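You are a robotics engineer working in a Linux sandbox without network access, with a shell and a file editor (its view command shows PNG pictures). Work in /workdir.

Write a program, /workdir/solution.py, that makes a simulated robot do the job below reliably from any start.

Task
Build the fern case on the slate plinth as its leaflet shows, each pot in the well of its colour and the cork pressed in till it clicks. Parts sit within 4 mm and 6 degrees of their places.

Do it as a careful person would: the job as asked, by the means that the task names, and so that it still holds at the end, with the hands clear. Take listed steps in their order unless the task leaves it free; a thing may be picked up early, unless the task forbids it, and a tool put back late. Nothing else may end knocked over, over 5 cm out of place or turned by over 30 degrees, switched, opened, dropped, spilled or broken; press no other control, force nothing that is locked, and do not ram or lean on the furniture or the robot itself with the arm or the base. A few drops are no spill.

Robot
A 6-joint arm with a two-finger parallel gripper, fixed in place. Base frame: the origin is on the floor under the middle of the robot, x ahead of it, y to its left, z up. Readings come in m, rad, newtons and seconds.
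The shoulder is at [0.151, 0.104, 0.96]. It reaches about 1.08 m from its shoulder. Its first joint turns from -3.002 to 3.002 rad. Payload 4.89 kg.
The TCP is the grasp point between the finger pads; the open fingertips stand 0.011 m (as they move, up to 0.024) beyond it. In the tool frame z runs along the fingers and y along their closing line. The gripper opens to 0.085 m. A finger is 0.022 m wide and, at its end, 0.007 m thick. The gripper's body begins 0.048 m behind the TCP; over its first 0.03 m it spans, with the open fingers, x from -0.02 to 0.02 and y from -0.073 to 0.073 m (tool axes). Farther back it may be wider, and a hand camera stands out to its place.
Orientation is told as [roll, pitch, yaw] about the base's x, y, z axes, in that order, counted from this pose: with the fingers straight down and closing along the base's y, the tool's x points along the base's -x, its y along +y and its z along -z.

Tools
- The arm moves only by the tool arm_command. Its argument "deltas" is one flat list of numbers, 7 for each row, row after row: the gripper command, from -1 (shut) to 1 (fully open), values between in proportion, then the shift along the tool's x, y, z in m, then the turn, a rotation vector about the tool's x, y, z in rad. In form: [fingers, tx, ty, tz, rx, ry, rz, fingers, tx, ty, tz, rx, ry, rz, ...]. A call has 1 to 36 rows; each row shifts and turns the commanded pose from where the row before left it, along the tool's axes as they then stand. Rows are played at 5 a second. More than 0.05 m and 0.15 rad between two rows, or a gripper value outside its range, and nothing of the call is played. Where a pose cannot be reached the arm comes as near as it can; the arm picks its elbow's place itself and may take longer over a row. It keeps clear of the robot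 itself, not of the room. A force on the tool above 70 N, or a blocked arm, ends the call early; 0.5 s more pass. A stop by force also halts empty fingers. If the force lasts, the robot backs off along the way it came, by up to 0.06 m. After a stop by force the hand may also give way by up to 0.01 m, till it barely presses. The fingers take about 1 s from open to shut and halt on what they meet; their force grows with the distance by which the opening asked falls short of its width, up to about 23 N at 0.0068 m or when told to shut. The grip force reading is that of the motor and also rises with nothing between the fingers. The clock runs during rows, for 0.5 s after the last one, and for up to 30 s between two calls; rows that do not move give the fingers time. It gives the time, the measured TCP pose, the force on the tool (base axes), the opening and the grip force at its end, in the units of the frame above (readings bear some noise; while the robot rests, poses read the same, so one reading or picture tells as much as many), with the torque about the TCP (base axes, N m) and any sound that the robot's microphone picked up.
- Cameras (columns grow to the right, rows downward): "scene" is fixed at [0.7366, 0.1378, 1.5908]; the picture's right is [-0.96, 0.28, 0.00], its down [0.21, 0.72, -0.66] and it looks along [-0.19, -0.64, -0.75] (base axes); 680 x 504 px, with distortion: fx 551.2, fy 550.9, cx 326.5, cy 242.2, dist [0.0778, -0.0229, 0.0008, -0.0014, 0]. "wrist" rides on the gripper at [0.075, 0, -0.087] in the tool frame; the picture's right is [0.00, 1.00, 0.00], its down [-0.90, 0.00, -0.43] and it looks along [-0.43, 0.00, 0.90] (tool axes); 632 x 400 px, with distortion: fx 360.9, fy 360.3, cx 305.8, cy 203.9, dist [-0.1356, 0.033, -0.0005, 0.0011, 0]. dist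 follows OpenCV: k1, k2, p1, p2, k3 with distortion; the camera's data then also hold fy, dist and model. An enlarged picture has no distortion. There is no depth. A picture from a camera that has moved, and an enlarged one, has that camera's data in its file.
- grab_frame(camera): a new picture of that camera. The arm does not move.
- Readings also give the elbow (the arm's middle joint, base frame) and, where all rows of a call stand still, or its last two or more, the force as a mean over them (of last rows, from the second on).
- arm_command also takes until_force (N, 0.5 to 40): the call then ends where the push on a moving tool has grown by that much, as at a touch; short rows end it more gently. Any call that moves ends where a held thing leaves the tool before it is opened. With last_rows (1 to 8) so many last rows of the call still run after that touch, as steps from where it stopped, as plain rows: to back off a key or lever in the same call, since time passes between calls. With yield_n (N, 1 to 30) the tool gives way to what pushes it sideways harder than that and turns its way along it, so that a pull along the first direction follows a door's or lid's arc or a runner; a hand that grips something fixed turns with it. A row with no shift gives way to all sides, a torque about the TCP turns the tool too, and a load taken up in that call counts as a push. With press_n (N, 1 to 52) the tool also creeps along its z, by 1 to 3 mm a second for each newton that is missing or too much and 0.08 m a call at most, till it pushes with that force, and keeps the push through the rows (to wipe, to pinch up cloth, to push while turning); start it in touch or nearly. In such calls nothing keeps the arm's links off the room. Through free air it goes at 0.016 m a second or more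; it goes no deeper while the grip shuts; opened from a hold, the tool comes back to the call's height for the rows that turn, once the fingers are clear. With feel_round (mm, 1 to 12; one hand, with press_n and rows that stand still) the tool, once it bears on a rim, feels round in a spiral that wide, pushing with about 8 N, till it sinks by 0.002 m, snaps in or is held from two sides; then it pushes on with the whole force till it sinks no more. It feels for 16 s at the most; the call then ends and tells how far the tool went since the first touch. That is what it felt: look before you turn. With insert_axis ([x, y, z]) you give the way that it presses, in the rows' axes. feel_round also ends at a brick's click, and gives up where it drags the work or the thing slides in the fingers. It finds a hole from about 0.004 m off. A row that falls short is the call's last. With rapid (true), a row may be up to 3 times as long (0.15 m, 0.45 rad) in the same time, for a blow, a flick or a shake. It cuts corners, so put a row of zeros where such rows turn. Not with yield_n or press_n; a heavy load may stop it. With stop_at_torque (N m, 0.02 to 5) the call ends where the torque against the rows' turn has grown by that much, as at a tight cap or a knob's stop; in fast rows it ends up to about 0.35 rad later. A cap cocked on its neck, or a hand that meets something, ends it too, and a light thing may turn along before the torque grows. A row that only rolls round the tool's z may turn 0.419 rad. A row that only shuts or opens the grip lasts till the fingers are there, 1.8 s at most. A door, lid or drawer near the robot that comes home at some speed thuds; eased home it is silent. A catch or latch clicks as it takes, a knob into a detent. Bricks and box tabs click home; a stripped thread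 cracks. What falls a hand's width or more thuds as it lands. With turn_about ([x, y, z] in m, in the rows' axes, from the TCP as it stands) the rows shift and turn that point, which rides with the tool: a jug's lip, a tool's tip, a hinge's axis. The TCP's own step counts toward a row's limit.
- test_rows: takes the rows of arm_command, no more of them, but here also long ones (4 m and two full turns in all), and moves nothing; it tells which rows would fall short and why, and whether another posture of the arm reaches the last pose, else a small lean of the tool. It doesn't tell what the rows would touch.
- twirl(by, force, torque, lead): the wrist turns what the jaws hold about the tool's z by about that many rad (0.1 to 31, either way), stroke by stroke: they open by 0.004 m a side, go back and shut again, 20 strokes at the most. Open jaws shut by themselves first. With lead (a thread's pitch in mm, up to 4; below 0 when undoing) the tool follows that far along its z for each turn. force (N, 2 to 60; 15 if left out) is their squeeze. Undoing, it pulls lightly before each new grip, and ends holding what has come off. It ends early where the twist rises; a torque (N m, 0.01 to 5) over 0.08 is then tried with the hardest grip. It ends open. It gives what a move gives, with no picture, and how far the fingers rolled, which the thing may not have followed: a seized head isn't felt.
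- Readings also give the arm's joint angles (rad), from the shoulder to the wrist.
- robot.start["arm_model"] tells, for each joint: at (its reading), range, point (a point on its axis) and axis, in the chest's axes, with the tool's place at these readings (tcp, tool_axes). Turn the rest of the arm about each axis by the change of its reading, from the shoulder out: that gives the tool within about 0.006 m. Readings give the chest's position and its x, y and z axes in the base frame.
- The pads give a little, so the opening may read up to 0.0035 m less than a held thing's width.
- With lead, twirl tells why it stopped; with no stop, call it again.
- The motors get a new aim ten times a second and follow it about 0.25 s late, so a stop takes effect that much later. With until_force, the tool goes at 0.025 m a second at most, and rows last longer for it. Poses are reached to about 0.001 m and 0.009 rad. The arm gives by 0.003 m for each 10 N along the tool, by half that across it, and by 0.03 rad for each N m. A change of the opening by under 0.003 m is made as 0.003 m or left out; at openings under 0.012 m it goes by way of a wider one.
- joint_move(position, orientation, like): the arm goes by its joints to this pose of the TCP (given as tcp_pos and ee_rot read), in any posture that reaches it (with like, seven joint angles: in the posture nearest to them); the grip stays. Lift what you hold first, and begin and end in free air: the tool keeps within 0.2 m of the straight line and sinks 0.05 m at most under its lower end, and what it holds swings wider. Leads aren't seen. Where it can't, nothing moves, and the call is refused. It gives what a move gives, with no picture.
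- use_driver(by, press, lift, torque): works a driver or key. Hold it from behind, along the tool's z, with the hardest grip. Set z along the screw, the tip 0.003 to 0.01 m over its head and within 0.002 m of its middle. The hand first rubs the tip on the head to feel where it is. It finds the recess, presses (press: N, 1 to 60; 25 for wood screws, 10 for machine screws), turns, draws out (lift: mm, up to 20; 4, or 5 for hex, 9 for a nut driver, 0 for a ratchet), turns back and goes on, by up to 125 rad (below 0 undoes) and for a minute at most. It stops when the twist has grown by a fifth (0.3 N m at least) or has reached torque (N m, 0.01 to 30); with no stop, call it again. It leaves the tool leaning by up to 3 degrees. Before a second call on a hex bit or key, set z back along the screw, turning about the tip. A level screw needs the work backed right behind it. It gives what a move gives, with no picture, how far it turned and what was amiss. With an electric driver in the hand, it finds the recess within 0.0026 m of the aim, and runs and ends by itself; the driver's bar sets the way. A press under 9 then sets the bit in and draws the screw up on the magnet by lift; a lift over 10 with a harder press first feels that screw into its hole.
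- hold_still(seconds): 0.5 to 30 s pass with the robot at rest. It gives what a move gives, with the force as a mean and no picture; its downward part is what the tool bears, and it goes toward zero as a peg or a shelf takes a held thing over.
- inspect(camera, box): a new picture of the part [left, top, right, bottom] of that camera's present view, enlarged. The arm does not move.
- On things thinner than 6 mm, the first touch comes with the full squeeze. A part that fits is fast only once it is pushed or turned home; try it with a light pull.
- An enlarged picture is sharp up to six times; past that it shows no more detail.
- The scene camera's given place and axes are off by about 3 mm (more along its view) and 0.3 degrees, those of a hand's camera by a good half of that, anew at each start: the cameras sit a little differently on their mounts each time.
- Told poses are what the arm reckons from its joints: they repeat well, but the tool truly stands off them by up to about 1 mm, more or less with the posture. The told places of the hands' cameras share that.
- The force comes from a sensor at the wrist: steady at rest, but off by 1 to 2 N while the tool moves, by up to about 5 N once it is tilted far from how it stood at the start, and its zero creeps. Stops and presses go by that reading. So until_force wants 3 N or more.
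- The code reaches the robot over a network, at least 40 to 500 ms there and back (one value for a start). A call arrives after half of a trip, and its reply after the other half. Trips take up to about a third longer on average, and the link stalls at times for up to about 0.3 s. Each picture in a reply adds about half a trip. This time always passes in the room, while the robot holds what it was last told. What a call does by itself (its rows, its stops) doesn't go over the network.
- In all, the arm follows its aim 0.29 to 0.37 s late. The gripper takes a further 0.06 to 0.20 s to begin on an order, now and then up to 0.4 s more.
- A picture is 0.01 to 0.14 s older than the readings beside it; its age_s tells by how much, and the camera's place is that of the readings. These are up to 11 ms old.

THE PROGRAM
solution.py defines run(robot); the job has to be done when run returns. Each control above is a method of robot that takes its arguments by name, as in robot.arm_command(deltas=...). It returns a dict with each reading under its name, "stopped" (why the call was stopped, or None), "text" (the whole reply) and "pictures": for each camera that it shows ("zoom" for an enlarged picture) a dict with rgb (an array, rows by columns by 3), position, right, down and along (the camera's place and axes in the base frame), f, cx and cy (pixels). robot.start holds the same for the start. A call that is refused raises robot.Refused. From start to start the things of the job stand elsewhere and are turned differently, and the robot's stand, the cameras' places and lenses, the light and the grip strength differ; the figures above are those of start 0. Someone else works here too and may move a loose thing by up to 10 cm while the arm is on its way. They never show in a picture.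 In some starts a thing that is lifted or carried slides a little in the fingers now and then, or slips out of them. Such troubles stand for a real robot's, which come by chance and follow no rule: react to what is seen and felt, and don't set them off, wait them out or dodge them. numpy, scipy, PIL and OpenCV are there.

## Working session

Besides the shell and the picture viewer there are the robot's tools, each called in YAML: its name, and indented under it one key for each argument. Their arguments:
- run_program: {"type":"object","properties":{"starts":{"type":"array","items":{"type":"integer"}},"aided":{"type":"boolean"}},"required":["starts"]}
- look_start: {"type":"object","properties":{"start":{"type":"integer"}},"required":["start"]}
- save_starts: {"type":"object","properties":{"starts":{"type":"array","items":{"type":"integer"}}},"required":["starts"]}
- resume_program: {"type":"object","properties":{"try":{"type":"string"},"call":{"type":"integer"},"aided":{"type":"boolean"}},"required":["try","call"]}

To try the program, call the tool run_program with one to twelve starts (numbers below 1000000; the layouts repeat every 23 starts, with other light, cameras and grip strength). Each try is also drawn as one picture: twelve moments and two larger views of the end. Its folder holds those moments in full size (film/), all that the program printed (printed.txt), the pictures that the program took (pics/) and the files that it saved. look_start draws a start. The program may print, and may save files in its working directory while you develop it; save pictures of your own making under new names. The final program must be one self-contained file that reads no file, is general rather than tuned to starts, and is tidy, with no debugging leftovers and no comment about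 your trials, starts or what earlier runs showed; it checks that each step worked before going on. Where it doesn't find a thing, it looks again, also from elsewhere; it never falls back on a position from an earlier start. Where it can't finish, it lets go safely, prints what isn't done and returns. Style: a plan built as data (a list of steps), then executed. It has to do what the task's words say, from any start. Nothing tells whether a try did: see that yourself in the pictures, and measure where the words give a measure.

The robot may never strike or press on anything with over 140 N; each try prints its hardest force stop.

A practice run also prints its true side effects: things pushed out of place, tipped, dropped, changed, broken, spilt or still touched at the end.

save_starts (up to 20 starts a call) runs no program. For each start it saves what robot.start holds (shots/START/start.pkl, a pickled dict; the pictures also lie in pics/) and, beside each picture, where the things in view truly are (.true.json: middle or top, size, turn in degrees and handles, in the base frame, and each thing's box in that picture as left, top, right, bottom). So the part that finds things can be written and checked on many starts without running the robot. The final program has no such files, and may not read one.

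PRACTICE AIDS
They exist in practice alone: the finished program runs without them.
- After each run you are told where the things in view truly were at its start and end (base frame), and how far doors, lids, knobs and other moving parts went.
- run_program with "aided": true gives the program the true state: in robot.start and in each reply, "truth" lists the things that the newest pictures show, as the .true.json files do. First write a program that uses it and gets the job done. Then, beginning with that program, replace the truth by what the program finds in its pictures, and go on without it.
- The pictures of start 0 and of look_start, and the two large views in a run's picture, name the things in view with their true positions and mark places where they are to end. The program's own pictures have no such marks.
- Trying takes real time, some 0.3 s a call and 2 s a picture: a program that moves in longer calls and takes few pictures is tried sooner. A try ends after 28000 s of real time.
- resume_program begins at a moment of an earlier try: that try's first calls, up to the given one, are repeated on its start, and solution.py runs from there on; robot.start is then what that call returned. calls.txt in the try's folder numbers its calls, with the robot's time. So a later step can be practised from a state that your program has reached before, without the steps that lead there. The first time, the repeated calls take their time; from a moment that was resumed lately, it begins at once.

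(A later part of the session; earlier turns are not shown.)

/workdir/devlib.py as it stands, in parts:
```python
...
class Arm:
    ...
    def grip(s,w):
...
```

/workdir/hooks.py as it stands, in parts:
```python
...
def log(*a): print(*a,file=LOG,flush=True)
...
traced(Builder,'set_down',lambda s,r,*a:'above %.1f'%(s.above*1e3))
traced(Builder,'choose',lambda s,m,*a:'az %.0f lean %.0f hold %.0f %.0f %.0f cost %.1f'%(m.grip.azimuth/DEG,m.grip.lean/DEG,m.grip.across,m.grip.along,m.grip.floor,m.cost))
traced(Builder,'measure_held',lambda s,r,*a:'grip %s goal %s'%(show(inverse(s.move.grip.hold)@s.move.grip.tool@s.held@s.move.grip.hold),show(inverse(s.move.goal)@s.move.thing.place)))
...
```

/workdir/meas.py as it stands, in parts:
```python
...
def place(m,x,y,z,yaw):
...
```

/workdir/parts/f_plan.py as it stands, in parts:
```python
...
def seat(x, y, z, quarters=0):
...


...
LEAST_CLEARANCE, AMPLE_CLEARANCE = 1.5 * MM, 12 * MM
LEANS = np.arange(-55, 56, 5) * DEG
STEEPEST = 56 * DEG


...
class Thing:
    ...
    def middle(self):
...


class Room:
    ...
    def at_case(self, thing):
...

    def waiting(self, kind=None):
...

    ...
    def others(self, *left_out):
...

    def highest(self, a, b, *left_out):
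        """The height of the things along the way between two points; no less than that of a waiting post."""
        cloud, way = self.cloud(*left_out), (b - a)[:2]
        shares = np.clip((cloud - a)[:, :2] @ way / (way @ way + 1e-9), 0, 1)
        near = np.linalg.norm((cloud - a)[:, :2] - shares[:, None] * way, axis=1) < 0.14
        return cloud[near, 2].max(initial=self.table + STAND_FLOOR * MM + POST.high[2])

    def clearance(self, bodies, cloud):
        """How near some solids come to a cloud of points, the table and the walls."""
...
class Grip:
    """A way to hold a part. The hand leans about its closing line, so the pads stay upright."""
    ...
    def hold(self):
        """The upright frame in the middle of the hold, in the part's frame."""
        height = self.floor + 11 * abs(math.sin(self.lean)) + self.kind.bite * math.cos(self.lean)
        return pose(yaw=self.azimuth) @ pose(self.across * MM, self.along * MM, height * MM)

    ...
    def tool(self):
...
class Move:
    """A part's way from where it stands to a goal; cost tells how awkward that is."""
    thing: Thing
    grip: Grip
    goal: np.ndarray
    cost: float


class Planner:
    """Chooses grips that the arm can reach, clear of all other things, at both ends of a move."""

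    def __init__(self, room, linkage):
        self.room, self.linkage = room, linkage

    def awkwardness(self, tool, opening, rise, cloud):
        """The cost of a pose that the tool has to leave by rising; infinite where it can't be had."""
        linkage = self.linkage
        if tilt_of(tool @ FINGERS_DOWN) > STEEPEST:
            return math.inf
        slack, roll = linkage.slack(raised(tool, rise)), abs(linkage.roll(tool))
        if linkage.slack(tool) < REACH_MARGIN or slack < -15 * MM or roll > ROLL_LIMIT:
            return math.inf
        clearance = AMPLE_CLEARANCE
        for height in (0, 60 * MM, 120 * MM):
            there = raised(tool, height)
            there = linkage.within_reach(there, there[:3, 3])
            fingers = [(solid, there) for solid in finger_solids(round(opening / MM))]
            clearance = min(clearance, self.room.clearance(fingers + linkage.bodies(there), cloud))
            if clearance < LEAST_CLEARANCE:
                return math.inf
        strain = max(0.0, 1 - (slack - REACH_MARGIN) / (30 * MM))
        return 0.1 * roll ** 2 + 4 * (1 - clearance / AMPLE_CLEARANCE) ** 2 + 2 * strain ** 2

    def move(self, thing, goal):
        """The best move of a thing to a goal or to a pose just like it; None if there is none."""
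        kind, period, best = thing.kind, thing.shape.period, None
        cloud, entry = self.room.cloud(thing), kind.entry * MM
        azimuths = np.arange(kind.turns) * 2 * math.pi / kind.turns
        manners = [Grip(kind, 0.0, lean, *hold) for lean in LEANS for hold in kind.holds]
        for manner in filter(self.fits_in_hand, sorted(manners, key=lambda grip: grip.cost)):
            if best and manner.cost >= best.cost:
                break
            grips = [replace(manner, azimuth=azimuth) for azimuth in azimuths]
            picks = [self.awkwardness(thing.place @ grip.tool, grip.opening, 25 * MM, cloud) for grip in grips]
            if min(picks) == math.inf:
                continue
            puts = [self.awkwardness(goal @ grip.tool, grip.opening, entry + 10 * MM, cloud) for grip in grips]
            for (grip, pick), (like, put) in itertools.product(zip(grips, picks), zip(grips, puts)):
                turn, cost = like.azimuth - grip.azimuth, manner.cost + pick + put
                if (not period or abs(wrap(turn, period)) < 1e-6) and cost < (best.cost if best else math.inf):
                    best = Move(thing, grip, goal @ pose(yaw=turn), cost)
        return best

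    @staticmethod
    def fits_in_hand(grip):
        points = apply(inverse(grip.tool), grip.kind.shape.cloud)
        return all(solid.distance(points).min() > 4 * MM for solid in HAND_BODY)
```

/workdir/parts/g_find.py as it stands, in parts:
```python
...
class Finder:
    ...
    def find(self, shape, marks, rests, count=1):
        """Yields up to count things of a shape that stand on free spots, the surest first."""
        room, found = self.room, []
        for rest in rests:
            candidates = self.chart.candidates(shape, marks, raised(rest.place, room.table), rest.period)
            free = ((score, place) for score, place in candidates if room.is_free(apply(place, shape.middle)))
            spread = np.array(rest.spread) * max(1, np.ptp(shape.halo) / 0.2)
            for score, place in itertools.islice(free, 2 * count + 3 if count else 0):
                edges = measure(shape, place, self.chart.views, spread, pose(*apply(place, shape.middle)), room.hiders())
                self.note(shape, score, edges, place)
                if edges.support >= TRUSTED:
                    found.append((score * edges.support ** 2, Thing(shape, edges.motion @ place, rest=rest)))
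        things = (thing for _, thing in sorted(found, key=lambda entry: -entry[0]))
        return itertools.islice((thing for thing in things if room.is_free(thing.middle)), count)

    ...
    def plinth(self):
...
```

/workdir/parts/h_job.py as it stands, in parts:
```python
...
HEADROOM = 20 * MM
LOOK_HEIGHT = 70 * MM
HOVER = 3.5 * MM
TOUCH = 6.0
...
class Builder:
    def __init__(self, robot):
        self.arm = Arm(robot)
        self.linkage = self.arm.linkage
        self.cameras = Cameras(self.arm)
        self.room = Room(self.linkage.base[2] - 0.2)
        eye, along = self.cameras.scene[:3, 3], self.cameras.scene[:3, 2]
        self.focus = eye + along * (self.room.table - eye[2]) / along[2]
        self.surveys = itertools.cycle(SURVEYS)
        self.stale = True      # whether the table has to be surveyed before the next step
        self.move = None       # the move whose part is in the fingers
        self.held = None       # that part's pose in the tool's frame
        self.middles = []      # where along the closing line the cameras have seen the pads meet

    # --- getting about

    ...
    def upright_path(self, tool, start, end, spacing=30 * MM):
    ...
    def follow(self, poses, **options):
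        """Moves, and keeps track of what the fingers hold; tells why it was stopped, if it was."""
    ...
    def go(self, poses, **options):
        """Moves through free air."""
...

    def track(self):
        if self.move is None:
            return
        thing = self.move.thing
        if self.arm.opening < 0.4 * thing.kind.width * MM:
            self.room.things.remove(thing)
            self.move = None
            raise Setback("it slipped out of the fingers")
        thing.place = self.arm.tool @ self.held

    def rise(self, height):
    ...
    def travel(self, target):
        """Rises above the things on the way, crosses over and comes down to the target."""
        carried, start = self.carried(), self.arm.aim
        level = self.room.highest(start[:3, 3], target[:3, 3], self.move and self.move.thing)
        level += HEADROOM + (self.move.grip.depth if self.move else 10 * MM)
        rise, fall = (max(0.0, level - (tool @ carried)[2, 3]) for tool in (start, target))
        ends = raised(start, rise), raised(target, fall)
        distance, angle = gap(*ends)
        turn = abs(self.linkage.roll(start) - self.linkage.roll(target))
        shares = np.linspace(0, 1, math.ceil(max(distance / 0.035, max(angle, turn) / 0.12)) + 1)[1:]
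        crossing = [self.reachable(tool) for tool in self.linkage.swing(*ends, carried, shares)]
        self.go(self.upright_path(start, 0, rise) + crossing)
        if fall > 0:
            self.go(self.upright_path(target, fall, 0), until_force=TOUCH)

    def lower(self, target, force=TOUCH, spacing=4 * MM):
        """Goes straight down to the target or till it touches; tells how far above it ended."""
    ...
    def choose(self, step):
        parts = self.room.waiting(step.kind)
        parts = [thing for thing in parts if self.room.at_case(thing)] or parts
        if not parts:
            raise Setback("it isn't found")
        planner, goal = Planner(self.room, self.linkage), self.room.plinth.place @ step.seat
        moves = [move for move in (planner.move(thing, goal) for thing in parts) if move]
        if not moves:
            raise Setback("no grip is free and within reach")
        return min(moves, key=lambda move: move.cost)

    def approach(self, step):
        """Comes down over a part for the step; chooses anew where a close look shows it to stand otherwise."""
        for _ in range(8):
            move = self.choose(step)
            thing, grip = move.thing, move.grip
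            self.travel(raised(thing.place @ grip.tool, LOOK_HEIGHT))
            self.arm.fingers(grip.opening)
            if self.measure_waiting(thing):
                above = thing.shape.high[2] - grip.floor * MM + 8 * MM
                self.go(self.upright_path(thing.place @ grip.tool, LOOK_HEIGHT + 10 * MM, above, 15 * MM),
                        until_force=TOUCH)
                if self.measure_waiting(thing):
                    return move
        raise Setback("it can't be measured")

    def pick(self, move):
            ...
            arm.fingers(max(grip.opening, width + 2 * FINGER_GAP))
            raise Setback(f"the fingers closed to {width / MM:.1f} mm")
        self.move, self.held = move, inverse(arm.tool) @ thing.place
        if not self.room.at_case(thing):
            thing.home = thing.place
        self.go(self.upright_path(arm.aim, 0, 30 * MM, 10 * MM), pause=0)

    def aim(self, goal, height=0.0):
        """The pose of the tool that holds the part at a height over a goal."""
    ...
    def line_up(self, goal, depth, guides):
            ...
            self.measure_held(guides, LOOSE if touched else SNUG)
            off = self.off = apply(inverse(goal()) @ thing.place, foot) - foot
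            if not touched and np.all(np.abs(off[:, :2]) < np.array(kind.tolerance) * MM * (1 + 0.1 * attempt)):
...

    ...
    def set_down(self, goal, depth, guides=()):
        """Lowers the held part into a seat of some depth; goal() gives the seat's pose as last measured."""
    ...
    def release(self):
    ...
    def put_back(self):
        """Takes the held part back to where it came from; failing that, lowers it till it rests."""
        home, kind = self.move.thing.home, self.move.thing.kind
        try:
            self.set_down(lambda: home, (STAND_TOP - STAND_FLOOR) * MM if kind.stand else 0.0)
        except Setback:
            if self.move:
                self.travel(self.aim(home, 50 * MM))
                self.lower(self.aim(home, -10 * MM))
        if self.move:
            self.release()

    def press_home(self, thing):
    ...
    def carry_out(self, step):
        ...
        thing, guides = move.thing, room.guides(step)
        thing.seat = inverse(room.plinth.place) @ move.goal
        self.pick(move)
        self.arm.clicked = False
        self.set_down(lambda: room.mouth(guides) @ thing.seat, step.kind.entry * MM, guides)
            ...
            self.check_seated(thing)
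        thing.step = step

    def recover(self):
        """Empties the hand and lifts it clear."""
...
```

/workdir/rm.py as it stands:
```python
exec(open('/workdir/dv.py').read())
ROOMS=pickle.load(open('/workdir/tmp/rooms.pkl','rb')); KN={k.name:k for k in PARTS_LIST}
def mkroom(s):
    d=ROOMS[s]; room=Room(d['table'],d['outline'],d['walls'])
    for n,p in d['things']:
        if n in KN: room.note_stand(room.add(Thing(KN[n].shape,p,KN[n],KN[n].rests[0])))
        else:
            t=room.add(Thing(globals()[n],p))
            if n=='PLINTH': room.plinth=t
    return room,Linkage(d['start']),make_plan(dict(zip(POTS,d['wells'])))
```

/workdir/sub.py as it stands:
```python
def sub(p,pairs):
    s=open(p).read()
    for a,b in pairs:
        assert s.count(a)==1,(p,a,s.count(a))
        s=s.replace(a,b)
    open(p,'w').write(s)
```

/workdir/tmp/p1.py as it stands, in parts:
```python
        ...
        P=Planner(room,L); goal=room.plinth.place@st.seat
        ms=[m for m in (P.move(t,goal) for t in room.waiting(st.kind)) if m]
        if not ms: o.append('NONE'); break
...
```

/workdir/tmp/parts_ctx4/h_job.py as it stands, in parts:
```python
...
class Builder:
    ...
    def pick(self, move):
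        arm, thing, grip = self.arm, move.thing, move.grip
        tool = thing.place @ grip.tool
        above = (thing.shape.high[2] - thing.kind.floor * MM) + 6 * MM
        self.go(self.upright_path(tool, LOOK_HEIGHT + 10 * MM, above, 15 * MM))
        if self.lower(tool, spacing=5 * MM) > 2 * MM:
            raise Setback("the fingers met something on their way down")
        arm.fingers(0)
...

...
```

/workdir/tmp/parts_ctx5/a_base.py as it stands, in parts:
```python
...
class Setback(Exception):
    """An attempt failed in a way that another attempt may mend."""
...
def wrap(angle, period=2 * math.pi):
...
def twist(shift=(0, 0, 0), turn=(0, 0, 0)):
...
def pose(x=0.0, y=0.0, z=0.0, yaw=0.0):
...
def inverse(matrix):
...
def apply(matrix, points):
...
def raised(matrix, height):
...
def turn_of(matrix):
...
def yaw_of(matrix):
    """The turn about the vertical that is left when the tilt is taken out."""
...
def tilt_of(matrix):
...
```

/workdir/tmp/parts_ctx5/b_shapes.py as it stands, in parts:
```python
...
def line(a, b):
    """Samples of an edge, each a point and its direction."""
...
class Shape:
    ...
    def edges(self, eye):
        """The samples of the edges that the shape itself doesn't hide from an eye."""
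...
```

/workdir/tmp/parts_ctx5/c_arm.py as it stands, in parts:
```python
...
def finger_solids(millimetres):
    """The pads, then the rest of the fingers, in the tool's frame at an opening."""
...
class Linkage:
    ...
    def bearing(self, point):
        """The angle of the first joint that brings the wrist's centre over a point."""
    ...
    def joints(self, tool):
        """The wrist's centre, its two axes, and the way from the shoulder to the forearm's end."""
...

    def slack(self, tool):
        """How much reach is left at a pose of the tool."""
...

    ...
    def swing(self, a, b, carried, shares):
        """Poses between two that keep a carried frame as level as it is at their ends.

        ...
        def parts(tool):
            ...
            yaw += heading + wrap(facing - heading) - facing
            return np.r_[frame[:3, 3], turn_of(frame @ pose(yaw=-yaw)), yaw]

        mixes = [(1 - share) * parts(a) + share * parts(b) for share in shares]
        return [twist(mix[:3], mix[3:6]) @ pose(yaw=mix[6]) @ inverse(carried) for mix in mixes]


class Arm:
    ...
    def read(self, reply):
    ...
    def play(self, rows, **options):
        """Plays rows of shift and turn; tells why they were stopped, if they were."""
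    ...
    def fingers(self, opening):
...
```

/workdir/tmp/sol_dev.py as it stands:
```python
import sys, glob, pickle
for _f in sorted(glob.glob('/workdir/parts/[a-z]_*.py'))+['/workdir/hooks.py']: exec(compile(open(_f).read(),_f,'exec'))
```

```bash
cd /workdir && python3 - <<'E'
from sub import sub
sub('parts/g_find.py',[("if edges.support >= TRUSTED:\n                    found","if edges.support >= TRUSTED and edges.count >= 150:\n                    found")])
sub('parts/c_arm.py',[
("turn_of(frame @ pose(yaw=-yaw)), yaw]","turn_of(pose(yaw=-yaw) @ frame), yaw]"),
("[twist(mix[:3], mix[3:6]) @ pose(yaw=mix[6]) @ inverse(carried) for","[pose(*mix[:3], mix[6]) @ twist(turn=mix[3:6]) @ inverse(carried) for"),
('''"""Poses between two that keep a carried frame as level as it is at their ends.''','''"""Poses between two that tilt a carried frame no more than it is at their ends.'''),
('''    def slack(self, tool):''','''    def is_awry(self, tool):
        """Whether the hand leans too far, above all sideways, where the wrist's joints fall in line."""
        return tilt_of(tool @ FINGERS_DOWN) > 71 * DEG or abs(self.joints(tool)[1] @ tool[:3, 2]) > math.sin(56 * DEG)

    def slack(self, tool):'''),
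])
sub('parts/f_plan.py',[
("LEANS = np.arange(-55, 56, 5) * DEG\nSTEEPEST = 56 * DEG\n","LEANS = np.arange(-90, 91, 5) * DEG\n"),
('''    goal: np.ndarray
    cost: float

''','''    goal: np.ndarray
    cost: float
    is_detour: bool = False

'''),
('''    """Chooses grips that the arm can reach, clear of all other things, at both ends of a move."""

    def __init__(self, room, linkage):
        self.room, self.linkage = room, linkage
''','''    """Chooses grips that the arm can reach, clear of all other things, at both ends of a move.

    Poses of the tool that are turned like the ones tried before count as a little worse.
    """

    def __init__(self, room, linkage, tried=()):
        self.room, self.linkage, self.tried = room, linkage, tried
'''),
('''        if tilt_of(tool @ FINGERS_DOWN) > STEEPEST:
''','''        if abs(tool[2, 1]) > math.sin(8 * DEG) or linkage.is_awry(tool):
'''),
('''        return 0.1 * roll ** 2 + 4 * (1 - clearance / AMPLE_CLEARANCE) ** 2 + 2 * strain ** 2

    def move(self, thing, goal):
        """The best move of a thing to a goal or to a pose just like it; None if there is none."""
''','''        return (0.1 * roll ** 2 + 4 * (1 - clearance / AMPLE_CLEARANCE) ** 2 + 2 * strain ** 2
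                + 2 * tilt_of(tool @ FINGERS_DOWN) ** 4 + sum(gap(tool, other)[1] < 0.5 for other in self.tried))

    def move(self, thing, start, goal):
        """The best move of a thing to a goal or to a pose just like it; None if there is none."""
'''),
("self.awkwardness(thing.place @ grip.tool,","self.awkwardness(start @ grip.tool,"),
('''    @staticmethod
    def fits_in_hand''','''    def detour(self, thing, goal):
        """A move that only sets a thing down otherwise, so that it can go on to its goal in a new grip."""
        for stop in self.room.stops(thing):
            move = self.move(thing, thing.place, stop)
            if move and self.move(thing, move.goal, goal):
                return replace(move, is_detour=True)
        return None

    @staticmethod
    def fits_in_hand'''),
('''    def highest(self, a, b, *left_out):''','''    def stops(self, thing):
        """The free poses in which a part can be set down for a while: in its holder, or else where it is."""
        kind, cloud = thing.kind, np.vstack([other.cloud for other in self.others(thing)])
        spots = [stand.place for stand in self.stands if stand.shape is kind.stand]
        spots = spots or [pose(*thing.middle[:2], self.table, yaw_of(thing.place))]
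        yaws = np.linspace(0, 2 * math.pi, min(kind.turns, 4), endpoint=False)
        for rest, spot, yaw in itertools.product(kind.rests[:1] if kind.stand else kind.rests, spots, yaws):
            stop = spot @ pose(yaw=yaw) @ rest.place
            if self.clearance([(solid, raised(stop, 3 * MM)) for solid in kind.shape.solids], cloud):
                yield stop

    def highest(self, a, b, *left_out):'''),
])
sub('parts/h_job.py',[
('''        self.middles = []      # where along the closing line the cameras have seen the pads meet
''','''        self.middles = []      # where along the closing line the cameras have seen the pads meet
        self.tried = []        # the tool's poses at both ends of the moves tried for the present step
'''),
('''        thing = self.move.thing
        if self.arm.opening < 0.4 * thing.kind.width * MM:
            self.room.things.remove(thing)
            self.move = None
            raise Setback("it slipped out of the fingers")
        thing.place = self.arm.tool @ self.held
''','''        room, thing = self.room, self.move.thing
        thing.place = self.arm.tool @ self.held
        if self.arm.opening < 0.4 * thing.kind.width * MM:
            self.move = None
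            if room.at_case(thing):
                thing.place = room.plinth.place @ thing.seat
            else:
                room.things.remove(thing)
            raise Setback("it slipped out of the fingers")
'''),
('''    def track(self):
''','''    def track(self):
        """Moves the held part along with the tool. One that has slipped out over the case is sought in its seat."""
'''),
('''        level += HEADROOM + (self.move.grip.depth if self.move else 10 * MM)
''','''        level += HEADROOM + (self.move.grip.depth if self.move else 10 * MM)
        if np.linalg.norm((start - target)[:2, 3]) < 5 * MM and gap(start, target)[1] < 0.05:
            level = max((tool @ carried)[2, 3] for tool in (start, target))
'''),
('''        planner, goal = Planner(self.room, self.linkage), self.room.plinth.place @ step.seat
        moves = [move for move in (planner.move(thing, goal) for thing in parts) if move]
        if not moves:
            raise Setback("no grip is free and within reach")
        return min(moves, key=lambda move: move.cost)
''','''        planner, goal = Planner(self.room, self.linkage, self.tried), self.room.plinth.place @ step.seat
        moves = [move for thing in parts if (move := planner.move(thing, thing.place, goal))]
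        moves = moves or [move for thing in parts if (move := planner.detour(thing, goal))]
        if not moves:
            raise Setback("no grip is free and within reach")
        return min(moves, key=lambda move: move.cost)
'''),
('''                above = thing.shape.high[2] - grip.floor * MM + 8 * MM
                self.go(self.upright_path(thing.place @ grip.tool, LOOK_HEIGHT + 10 * MM, above, 15 * MM),
                        until_force=TOUCH)
''','''                tool = thing.place @ grip.tool
                tips = apply(tool, finger_solids(round(grip.opening / MM))[0].corners)[:, 2].min()
                above = thing.cloud[:, 2].max() + 8 * MM - tips
                self.go(self.upright_path(tool, LOOK_HEIGHT + 10 * MM, above, 15 * MM), until_force=TOUCH)
'''),
('''            raise Setback(f"the fingers closed to {width / MM:.1f} mm")
''','''            self.room.things.remove(thing)
            raise Setback(f"the fingers closed to {width / MM:.1f} mm")
'''),
('''        if not self.room.at_case(thing):
            thing.home = thing.place
''','''        if move.is_detour:
            thing.home = move.goal
        elif not self.room.at_case(thing):
            thing.home = thing.place
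'''),
("apply(inverse(goal()) @ thing.place, foot) - foot","apply(inverse(raised(goal(), depth + HOVER)) @ thing.place, foot) - foot"),
('''        """Takes the held part back to where it came from; failing that, lowers it till it rests."""
        home, kind = self.move.thing.home, self.move.thing.kind
        try:
            self.set_down(lambda: home, (STAND_TOP - STAND_FLOOR) * MM if kind.stand else 0.0)
        except Setback:
            if self.move:
                self.travel(self.aim(home, 50 * MM))
                self.lower(self.aim(home, -10 * MM))
        if self.move:
            self.release()
''','''        """Sets the held part down at its home, or at least lowers it there till it rests; it has to be found anew."""
        thing = self.move.thing
        try:
            self.set_down(lambda: thing.home, (STAND_TOP - STAND_FLOOR) * MM if thing.kind.stand else 0.0)
        except Setback:
            if self.move is None:
                raise
            self.travel(self.aim(thing.home, 50 * MM))
            self.lower(self.aim(thing.home, -10 * MM))
        self.room.things.remove(thing)
        self.release()
'''),
('''        thing.seat = inverse(room.plinth.place) @ move.goal
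        self.pick(move)
''','''        thing.seat = step.seat if move.is_detour else inverse(room.plinth.place) @ move.goal
        self.tried += [place @ move.grip.tool for place in (thing.place, move.goal)]
        self.pick(move)
        if move.is_detour:
            raise Setback("it has to be set down and taken anew")
'''),
('''        thing.step = step

''','''        thing.step, self.tried = step, []

'''),
])
sub('tmp/p1.py',[("P.move(t,goal)","P.move(t,t.place,goal)")])
E
python3 tmp/p1.py
```

```text
0 po:0.6 po:0.6 po:0.6 po:0.2 po:0.4 po:0.4 po:0.3 pa:2.0 pa:1.0 pa:2.9 pa:1.1 fr:0.0 ro:0.0 co/-10:2.7 7s
1 po:0.6 po:0.6 po/-5:1.4 po:0.1 po:0.1 po:0.3 po:0.1 pa:1.3 pa:0.9 pa/5:3.9 pa:0.9 fr:0.0 ro:0.0 co/-5:2.3 12s
2 po:0.6 po/-5:1.6 po:0.6 po:0.8 po:0.5 po:0.3 po:0.4 pa/-5:2.7 pa/-10:2.0 pa/-5:5.9 pa/-5:1.8 fr:0.0 ro:0.0 co/-20:4.3 9s
3 po:0.6 po:0.6 po/-5:1.5 po:0.4 po:0.3 po:0.2 po:0.2 pa:1.0 pa:2.4 pa:1.8 pa:1.3 fr:0.0 ro:0.0 co:2.1 10s
4 po:0.6 po:0.6 po:0.7 po:0.3 po:0.2 po:0.2 po:0.2 pa:1.5 pa:2.7 pa:1.5 pa:1.1 fr:0.0 ro/-20:2.6 co:2.0 12s
5 po:0.6 po/-30:5.5 po/-5:1.3 po:0.3 po:0.1 po:0.1 po:0.0 pa:1.8 pa:2.1 pa:2.1 pa:1.1 fr:0.0 ro:0.0 co/-5:2.9 15s
6 po:0.6 po:0.6 po/-5:1.4 po:0.3 po:0.2 po:0.2 po:0.1 pa:1.6 pa:2.6 pa:1.6 pa:1.0 fr:0.0 ro:0.0 co:2.0 11s
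7 po:0.6 po:0.7 po/20:4.1 po:0.2 po:0.2 po:0.3 po:0.5 pa:1.5 pa:3.9 pa:2.7 pa/-20:4.3 fr:0.0 ro/-25:3.3 co:2.0 13s
8 po:0.6 po:0.6 po:0.8 po:0.2 po:0.2 po:0.1 po:0.2 pa:1.3 pa:3.0 pa:1.9 pa:1.3 fr:0.0 ro:0.0 co:2.0 11s
9 po/-15:2.9 po:0.7 po:0.6 po:0.2 po:0.3 po:0.2 po:0.2 pa:2.1 pa:2.3 pa:1.7 pa:1.1 fr:0.0 ro:0.0 co:2.0 13s
10 po:0.6 po:0.7 po:0.6 po:0.2 po:0.3 po:0.3 po:0.2 pa:1.6 pa:2.4 pa:1.7 pa:1.2 fr:0.0 ro:0.0 co:2.0 11s
11 po/-5:1.3 po:0.7 po/-5:1.4 po:0.1 po:0.1 po:0.0 po:0.1 pa:1.4 pa:1.8 pa:2.1 pa/-5:1.3 fr:0.0 ro:0.0 co/-5:2.3 15s
```

```bash
cd /workdir && cat > tmp/p2.py <<'E'
exec(open('/workdir/rm.py').read())
rng=np.random.default_rng(int(sys.argv[1])); import collections; C=collections.Counter()
for s in list(ROOMS)[int(sys.argv[1])::2]:
    room,L,plan=mkroom(s); o=[]; t0=time.time()
    for st in plan:
        P=Planner(room,L); goal=room.plinth.place@st.seat
        ms=[m for m in (P.move(t,t.place,goal) for t in room.waiting(st.kind)) if m]
        m=min(ms,key=lambda m:m.cost); t=m.thing
        if len(t.kind.rests)>1 and st.label not in('front right post','back right post'):
            was=t.place
            for k in range(2):
                for _ in range(200):
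                    d=rng.normal(size=2)*(0.04 if not t.kind.stand else 0.07)
                    t.place=pose(*(was[:2,3]+d),room.table,rng.uniform(0,6.28))@t.kind.rests[1].place@pose(yaw=QUARTER*rng.integers(4)*bool(t.kind.stand))
                    if room.clearance([(x,raised(t.place,0.004)) for x in t.shape.solids],room.cloud(t)): break
                t1=time.time(); d=P.move(t,t.place,goal) or P.detour(t,goal)
                r='none' if not d else 'detour' if d.is_detour else 'direct'; C[t.kind.name.split()[-1],r]+=1
                o.append('%s:%s'%(t.kind.name.split()[-1][:3],'NONE' if not d else ('D%d>'%(tilt_of(d.goal)/DEG) if d.is_detour else '')+'%d'%round(d.grip.lean/DEG))+('(%.0fs)'%(time.time()-t1) if time.time()-t1>10 else ''))
        t.place=m.goal; t.step=st; t.seat=st.seat
    print(s%23,*o,flush=True)
print(sorted(C.items()))
E
(timeout 570 python3 tmp/p2.py 0 > tmp/o1.txt 2>&1 & timeout 570 python3 tmp/p2.py 1 > tmp/o2.txt 2>&1; wait); cat tmp/o1.txt tmp/o2.txt
```

```text
0 pot:-40 pot:D88>-75 pot:-35 pot:-35 pot:NONE pot:D82>75(14s) pos:D0>-50 pos:NONE pos:-30 pos:-30 cor:NONE cor:NONE
2 pot:NONE pot:NONE pot:NONE pot:D88>75 pot:D0>60 pot:D0>-30 pos:D0>-35 pos:-35 pos:D0>-30 pos:NONE cor:NONE cor:-40
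4 pot:-40 pot:D88>85(11s) pot:D88>-80 pot:50 pot:35 pot:70 pos:45 pos:-40 pos:D0>45 pos:NONE cor:-60 cor:-35
6 pot:-35 pot:-60 pot:-60 pot:-30 pot:35 pot:D0>60 pos:NONE pos:NONE pos:D0>-60 pos:NONE cor:-50 cor:-30
8 pot:D88>-80 pot:65 pot:NONE pot:-30 pot:D82>-80(12s) pot:NONE(11s) pos:NONE pos:-30 pos:-30 pos:NONE cor:40 cor:NONE
10 pot:40 pot:-40 pot:-30 pot:-30 pot:-40 pot:D82>-80 pos:45 pos:-35 pos:NONE pos:NONE cor:NONE cor:D88>-85
[(('cork', 'detour'), 1), (('cork', 'direct'), 6), (('cork', 'none'), 5), (('post', 'detour'), 5), (('post', 'direct'), 9), (('post', 'none'), 10), (('pot', 'detour'), 11), (('pot', 'direct'), 19), (('pot', 'none'), 6)]
1 pot:NONE pot:65 pot:D88>-75 pot:-40 pot:NONE pot:-20 pos:D0>-65 pos:NONE pos:-55 pos:D0>-45 cor:-50 cor:40
3 pot:D88>-85 pot:D88>-85(11s) pot:-40 pot:-35 pot:NONE pot:-20 pos:-35 pos:NONE pos:-35 pos:D0>-45 cor:-70 cor:NONE
5 pot:-40 pot:-35 pot:NONE pot:NONE pot:NONE pot:NONE pos:D0>70 pos:-30 pos:NONE pos:-30 cor:NONE cor:NONE
7 pot:-55 pot:NONE pot:D88>-75 pot:D88>-80 pot:NONE pot:D82>-85 pos:45 pos:D0>-70 pos:-35 pos:NONE cor:-40 cor:D88>90
9 pot:NONE pot:NONE pot:70 pot:-35 pot:-55 pot:NONE pos:-45 pos:-35 pos:-35 pos:D0>-35 cor:D88>-85 cor:D88>90
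11 pot:-40 pot:-50 pot:D88>80 pot:-50 pot:-20 pot:NONE(15s) pos:D0>-45 pos:-70 pos:-60 pos:-30 cor:-30 cor:D88>-90
[(('cork', 'detour'), 4), (('cork', 'direct'), 5), (('cork', 'none'), 3), (('post', 'detour'), 7), (('post', 'direct'), 13), (('post', 'none'), 4), (('pot', 'detour'), 7), (('pot', 'direct'), 16), (('pot', 'none'), 13)]
```

```bash
cd /workdir && cat > tmp/p3.py <<'E'
exec(open('/workdir/rm.py').read())
rng=np.random.default_rng(int(sys.argv[1])); import collections; C=collections.Counter()
for s in list(ROOMS)[int(sys.argv[1])::2]:
    room,L,plan=mkroom(s); o=[]; t0=time.time()
    for st in plan:
        P=Planner(room,L); goal=room.plinth.place@st.seat
        ms=[m for m in (P.move(t,t.place,goal) for t in room.waiting(st.kind)) if m]
        m=min(ms,key=lambda m:m.cost); t=m.thing
        if len(t.kind.rests)>1 and not t.kind.stand:
            was=t.place
            for k in range(2):
                for _ in range(200):
                    d=rng.normal(size=2)*0.04
                    t.place=pose(*(was[:2,3]+d),room.table,rng.uniform(0,6.28))@t.kind.rests[1].place
                    if room.clearance([(x,raised(t.place,0.004)) for x in t.shape.solids],room.cloud(t)): break
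                t1=time.time(); d=P.move(t,t.place,goal) or P.detour(t,goal)
                r='none' if not d else 'detour' if d.is_detour else 'direct'; C[t.kind.name.split()[-1],r]+=1
                if not d:
                    cloud=room.cloud(t); gs=[Grip(t.kind,az,l,*h) for az in (0,math.pi) for l in LEANS for h in t.kind.holds]
                    gs=[g for g in gs if P.fits_in_hand(g) and not L.is_awry(t.place@g.tool)]
                    reach=[g for g in gs if L.slack(t.place@g.tool)>REACH_MARGIN]
                    ok=[g for g in reach if P.awkwardness(t.place@g.tool,g.opening,0.025,cloud)<99]
                    near=np.linalg.norm((cloud-t.middle)[:,:2],axis=1).min()
                    print(s%23,t.kind.name,'grips',len(gs),'reach',len(reach),'ok',len(ok),sorted({abs(round(g.lean/DEG)) for g in ok}),'near %.0f'%(near*1e3),'stops',len(list(room.stops(t))),'dir %.0f'%(wrap(yaw_of(t.place)-L.bearing(t.middle))/DEG),flush=True)
        t.place=m.goal; t.step=st; t.seat=st.seat
print(sorted(C.items()))
E
(timeout 570 python3 tmp/p3.py 0 > tmp/o1.txt 2>&1 & timeout 570 python3 tmp/p3.py 1 > tmp/o2.txt 2>&1; wait); cat tmp/o1.txt tmp/o2.txt
```

```text
0 moss pot grips 168 reach 168 ok 0 [] near 37 stops 8 dir -86
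0 cork grips 90 reach 0 ok 0 [] near 242 stops 8 dir -50
0 cork grips 90 reach 0 ok 0 [] near 252 stops 8 dir 77
2 fern pot grips 180 reach 162 ok 12 [90] near 148 stops 8 dir -39
2 nerve plant pot grips 180 reach 180 ok 6 [85, 90] near 39 stops 7 dir -173
2 nerve plant pot grips 180 reach 48 ok 0 [] near 82 stops 8 dir 54
2 cork grips 78 reach 0 ok 0 [] near 117 stops 8 dir 89
6 moss pot grips 192 reach 0 ok 0 [] near 69 stops 8 dir 47
8 fern pot grips 180 reach 180 ok 0 [] near 37 stops 6 dir 76
8 moss pot grips 192 reach 174 ok 0 [] near 29 stops 7 dir 56
[(('cork', 'detour'), 1), (('cork', 'direct'), 8), (('cork', 'none'), 3), (('pot', 'detour'), 8), (('pot', 'direct'), 21), (('pot', 'none'), 7)]
1 fern pot grips 156 reach 156 ok 9 [85, 90] near 48 stops 8 dir 86
1 moss pot grips 192 reach 168 ok 0 [] near 159 stops 8 dir -9
1 cork grips 78 reach 78 ok 0 [] near 281 stops 8 dir -88
3 nerve plant pot grips 180 reach 180 ok 0 [] near 26 stops 6 dir 48
3 moss pot grips 192 reach 192 ok 0 [] near 207 stops 8 dir 33
5 nerve plant pot grips 156 reach 0 ok 0 [] near 121 stops 8 dir -120
5 nerve plant pot grips 180 reach 0 ok 0 [] near 126 stops 8 dir -55
5 cork grips 90 reach 24 ok 6 [75, 80] near 35 stops 8 dir 24
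9 fern pot grips 180 reach 0 ok 0 [] near 141 stops 8 dir -8
9 fern pot grips 180 reach 88 ok 0 [] near 113 stops 8 dir 130
11 fern pot grips 180 reach 30 ok 6 [90] near 98 stops 8 dir -5
11 fern pot grips 180 reach 30 ok 0 [] near 113 stops 8 dir 43
[(('cork', 'detour'), 2), (('cork', 'direct'), 8), (('cork', 'none'), 2), (('pot', 'detour'), 6), (('pot', 'direct'), 20), (('pot', 'none'), 10)]
```

```bash
cd /workdir && python3 - <<'E'
from sub import sub
sub('parts/f_plan.py',[
("LEANS = np.arange(-90, 91, 5) * DEG","LEANS = np.arange(-125, 126, 5) * DEG"),
("self.kind.bite * math.cos(self.lean)","self.kind.bite * max(math.cos(self.lean), 0)"),
('''    def stops(self, thing):
        """The free poses in which a part can be set down for a while: in its holder, or else where it is."""
        kind, cloud = thing.kind, np.vstack([other.cloud for other in self.others(thing)])
        spots = [stand.place for stand in self.stands if stand.shape is kind.stand]
        spots = spots or [pose(*thing.middle[:2], self.table, yaw_of(thing.place))]
        yaws = np.linspace(0, 2 * math.pi, min(kind.turns, 4), endpoint=False)
        for rest, spot, yaw in itertools.product(kind.rests[:1] if kind.stand else kind.rests, spots, yaws):
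            stop = spot @ pose(yaw=yaw) @ rest.place
            if self.clearance([(solid, raised(stop, 3 * MM)) for solid in kind.shape.solids], cloud):
                yield stop
''','''    def stops(self, thing):
        """The free poses in which a part can be set down for a while: in its holder, or else towards the plinth."""
        kind = thing.kind
        if kind.stand:
            spots = [stand.place for stand in self.stands if stand.shape is kind.stand]
            rests, cloud = kind.rests[:1], np.vstack([other.cloud for other in self.others(thing)])
        else:
            way = (self.plinth.middle - thing.middle)[:2]
            spots = [pose(*thing.middle[:2] + share * way, self.table, math.atan2(way[1], way[0]))
                     for share in (0.3, 0.5, 0.15, 0)]
            rests, cloud = kind.rests, self.cloud(thing)
        yaws = np.linspace(0, 2 * math.pi, min(kind.turns, 4), endpoint=False)
        for spot, rest, yaw in itertools.product(spots, rests, yaws if len(rests) else yaws):
            stop = spot @ pose(yaw=yaw) @ rest.place
            if self.clearance([(solid, raised(stop, 3 * MM)) for solid in kind.shape.solids], cloud):
                yield stop
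'''),
])
sub('parts/f_plan.py',[("yaws if len(rests) else yaws","yaws")])
sub('tmp/p3.py',[("if room.clearance([(x,raised(t.place,0.004)) for x in t.shape.solids],room.cloud(t)): break","if room.clearance([(x,raised(t.place,0.004)) for x in t.shape.solids],room.cloud(t)) and cv2.pointPolygonTest(room.outline,tuple(t.middle[:2]),True)>0.02: break"),
("                if not d:\n","                C['t>20']+=time.time()-t1>20\n                if not d:\n"),
("'dir %.0f'","'%.0fs'%(time.time()-t1),'edge %.0f'%(1e3*cv2.pointPolygonTest(room.outline,tuple(t.middle[:2]),True)),'dir %.0f'")])
E
(timeout 575 python3 tmp/p3.py 0 > tmp/o1.txt 2>&1 & timeout 575 python3 tmp/p3.py 1 > tmp/o2.txt 2>&1; wait); cat tmp/o1.txt tmp/o2.txt
```

```text
0 cork grips 132 reach 42 ok 0 [] near 252 stops 32 8s edge 110 dir 77
2 nerve plant pot grips 264 reach 132 ok 0 [] near 82 stops 14 12s edge 91 dir 54
2 cork grips 120 reach 0 ok 0 [] near 86 stops 32 5s edge 206 dir 84
4 fern pot grips 264 reach 246 ok 0 [] near 49 stops 19 13s edge 107 dir -29
8 fern pot grips 264 reach 264 ok 0 [] near 37 stops 7 9s edge 187 dir 76
Traceback (most recent call last):
  File "/workdir/tmp/p3.py", line 27, in <module>
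    print(sorted(C.items()))
          ~~~~~~^^^^^^^^^^^
TypeError: '<' not supported between instances of 'str' and 'tuple'
3 nerve plant pot grips 264 reach 264 ok 0 [] near 26 stops 5 3s edge 110 dir 48
5 nerve plant pot grips 240 reach 0 ok 0 [] near 121 stops 22 8s edge 183 dir -120
5 nerve plant pot grips 264 reach 0 ok 0 [] near 126 stops 16 7s edge 203 dir -55
5 cork grips 132 reach 66 ok 6 [75, 80] near 35 stops 19 12s edge 328 dir 24
9 fern pot grips 264 reach 88 ok 0 [] near 113 stops 32 16s edge 191 dir 130
9 nerve plant pot grips 228 reach 228 ok 0 [] near 33 stops 19 9s edge 27 dir -109
11 fern pot grips 264 reach 114 ok 0 [] near 113 stops 16 21s edge 104 dir 43
Traceback (most recent call last):
  File "/workdir/tmp/p3.py", line 27, in <module>
    print(sorted(C.items()))
          ~~~~~~^^^^^^^^^^^
TypeError: '<' not supported between instances of 'str' and 'tuple'
```

```bash
cd /workdir && cat > exp.py <<'E'
# dev experiment: let pots, the cork and one post fall once during the real job
_pick=Builder.pick; DONE=set(); SPOT=[]
def pick(self,move):
    _pick(self,move); k=move.thing.kind; a=self.arm
    rng=np.random.default_rng(int(abs(a.robot.start['pictures']['scene']['position'][0])*1e6)+len(DONE))
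    if k in DONE or k not in (*POTS,VENT_CORK,CORNER_POST): return
    DONE.add(k)
    if k is FERN: SPOT.append(move.thing.home)
    if k is CORNER_POST:
        self.travel(self.aim(pose(*SPOT[0][:2,3],self.room.table+0.012,yaw_of(move.thing.place))@twist(turn=(0.2*rng.choice([-1,1]),0.2*rng.choice([-1,1]),0))))
        a.fingers(0.085); self.arm.follow(self.upright_path(a.aim,0,0.1))
    else:
        self.rise(rng.uniform(0.01,0.04))
        if k is VENT_CORK: a.follow([a.aim@twist(turn=(0,0.7*rng.choice([-1,1]),0))])
        a.command=2*(a.opening+0.008)/0.085-1; a.play([np.r_[0,0,-0.004,0,0,0]]*4); a.aim=a.tool
        self.arm.follow(self.upright_path(a.aim,0,0.04))
    a.fingers(0); log('DROPPED',k.name); self.track()
Builder.pick=pick
E
python3 - <<'E'
from sub import sub
sub('/workdir/hooks.py',[("'az %.0f lean %.0f hold %.0f %.0f %.0f cost %.1f'%(","'%s az %.0f lean %.0f hold %.0f %.0f %.0f cost %.1f'%('DETOUR' if m.is_detour else '',")])
E
```

```text
(no output)
```

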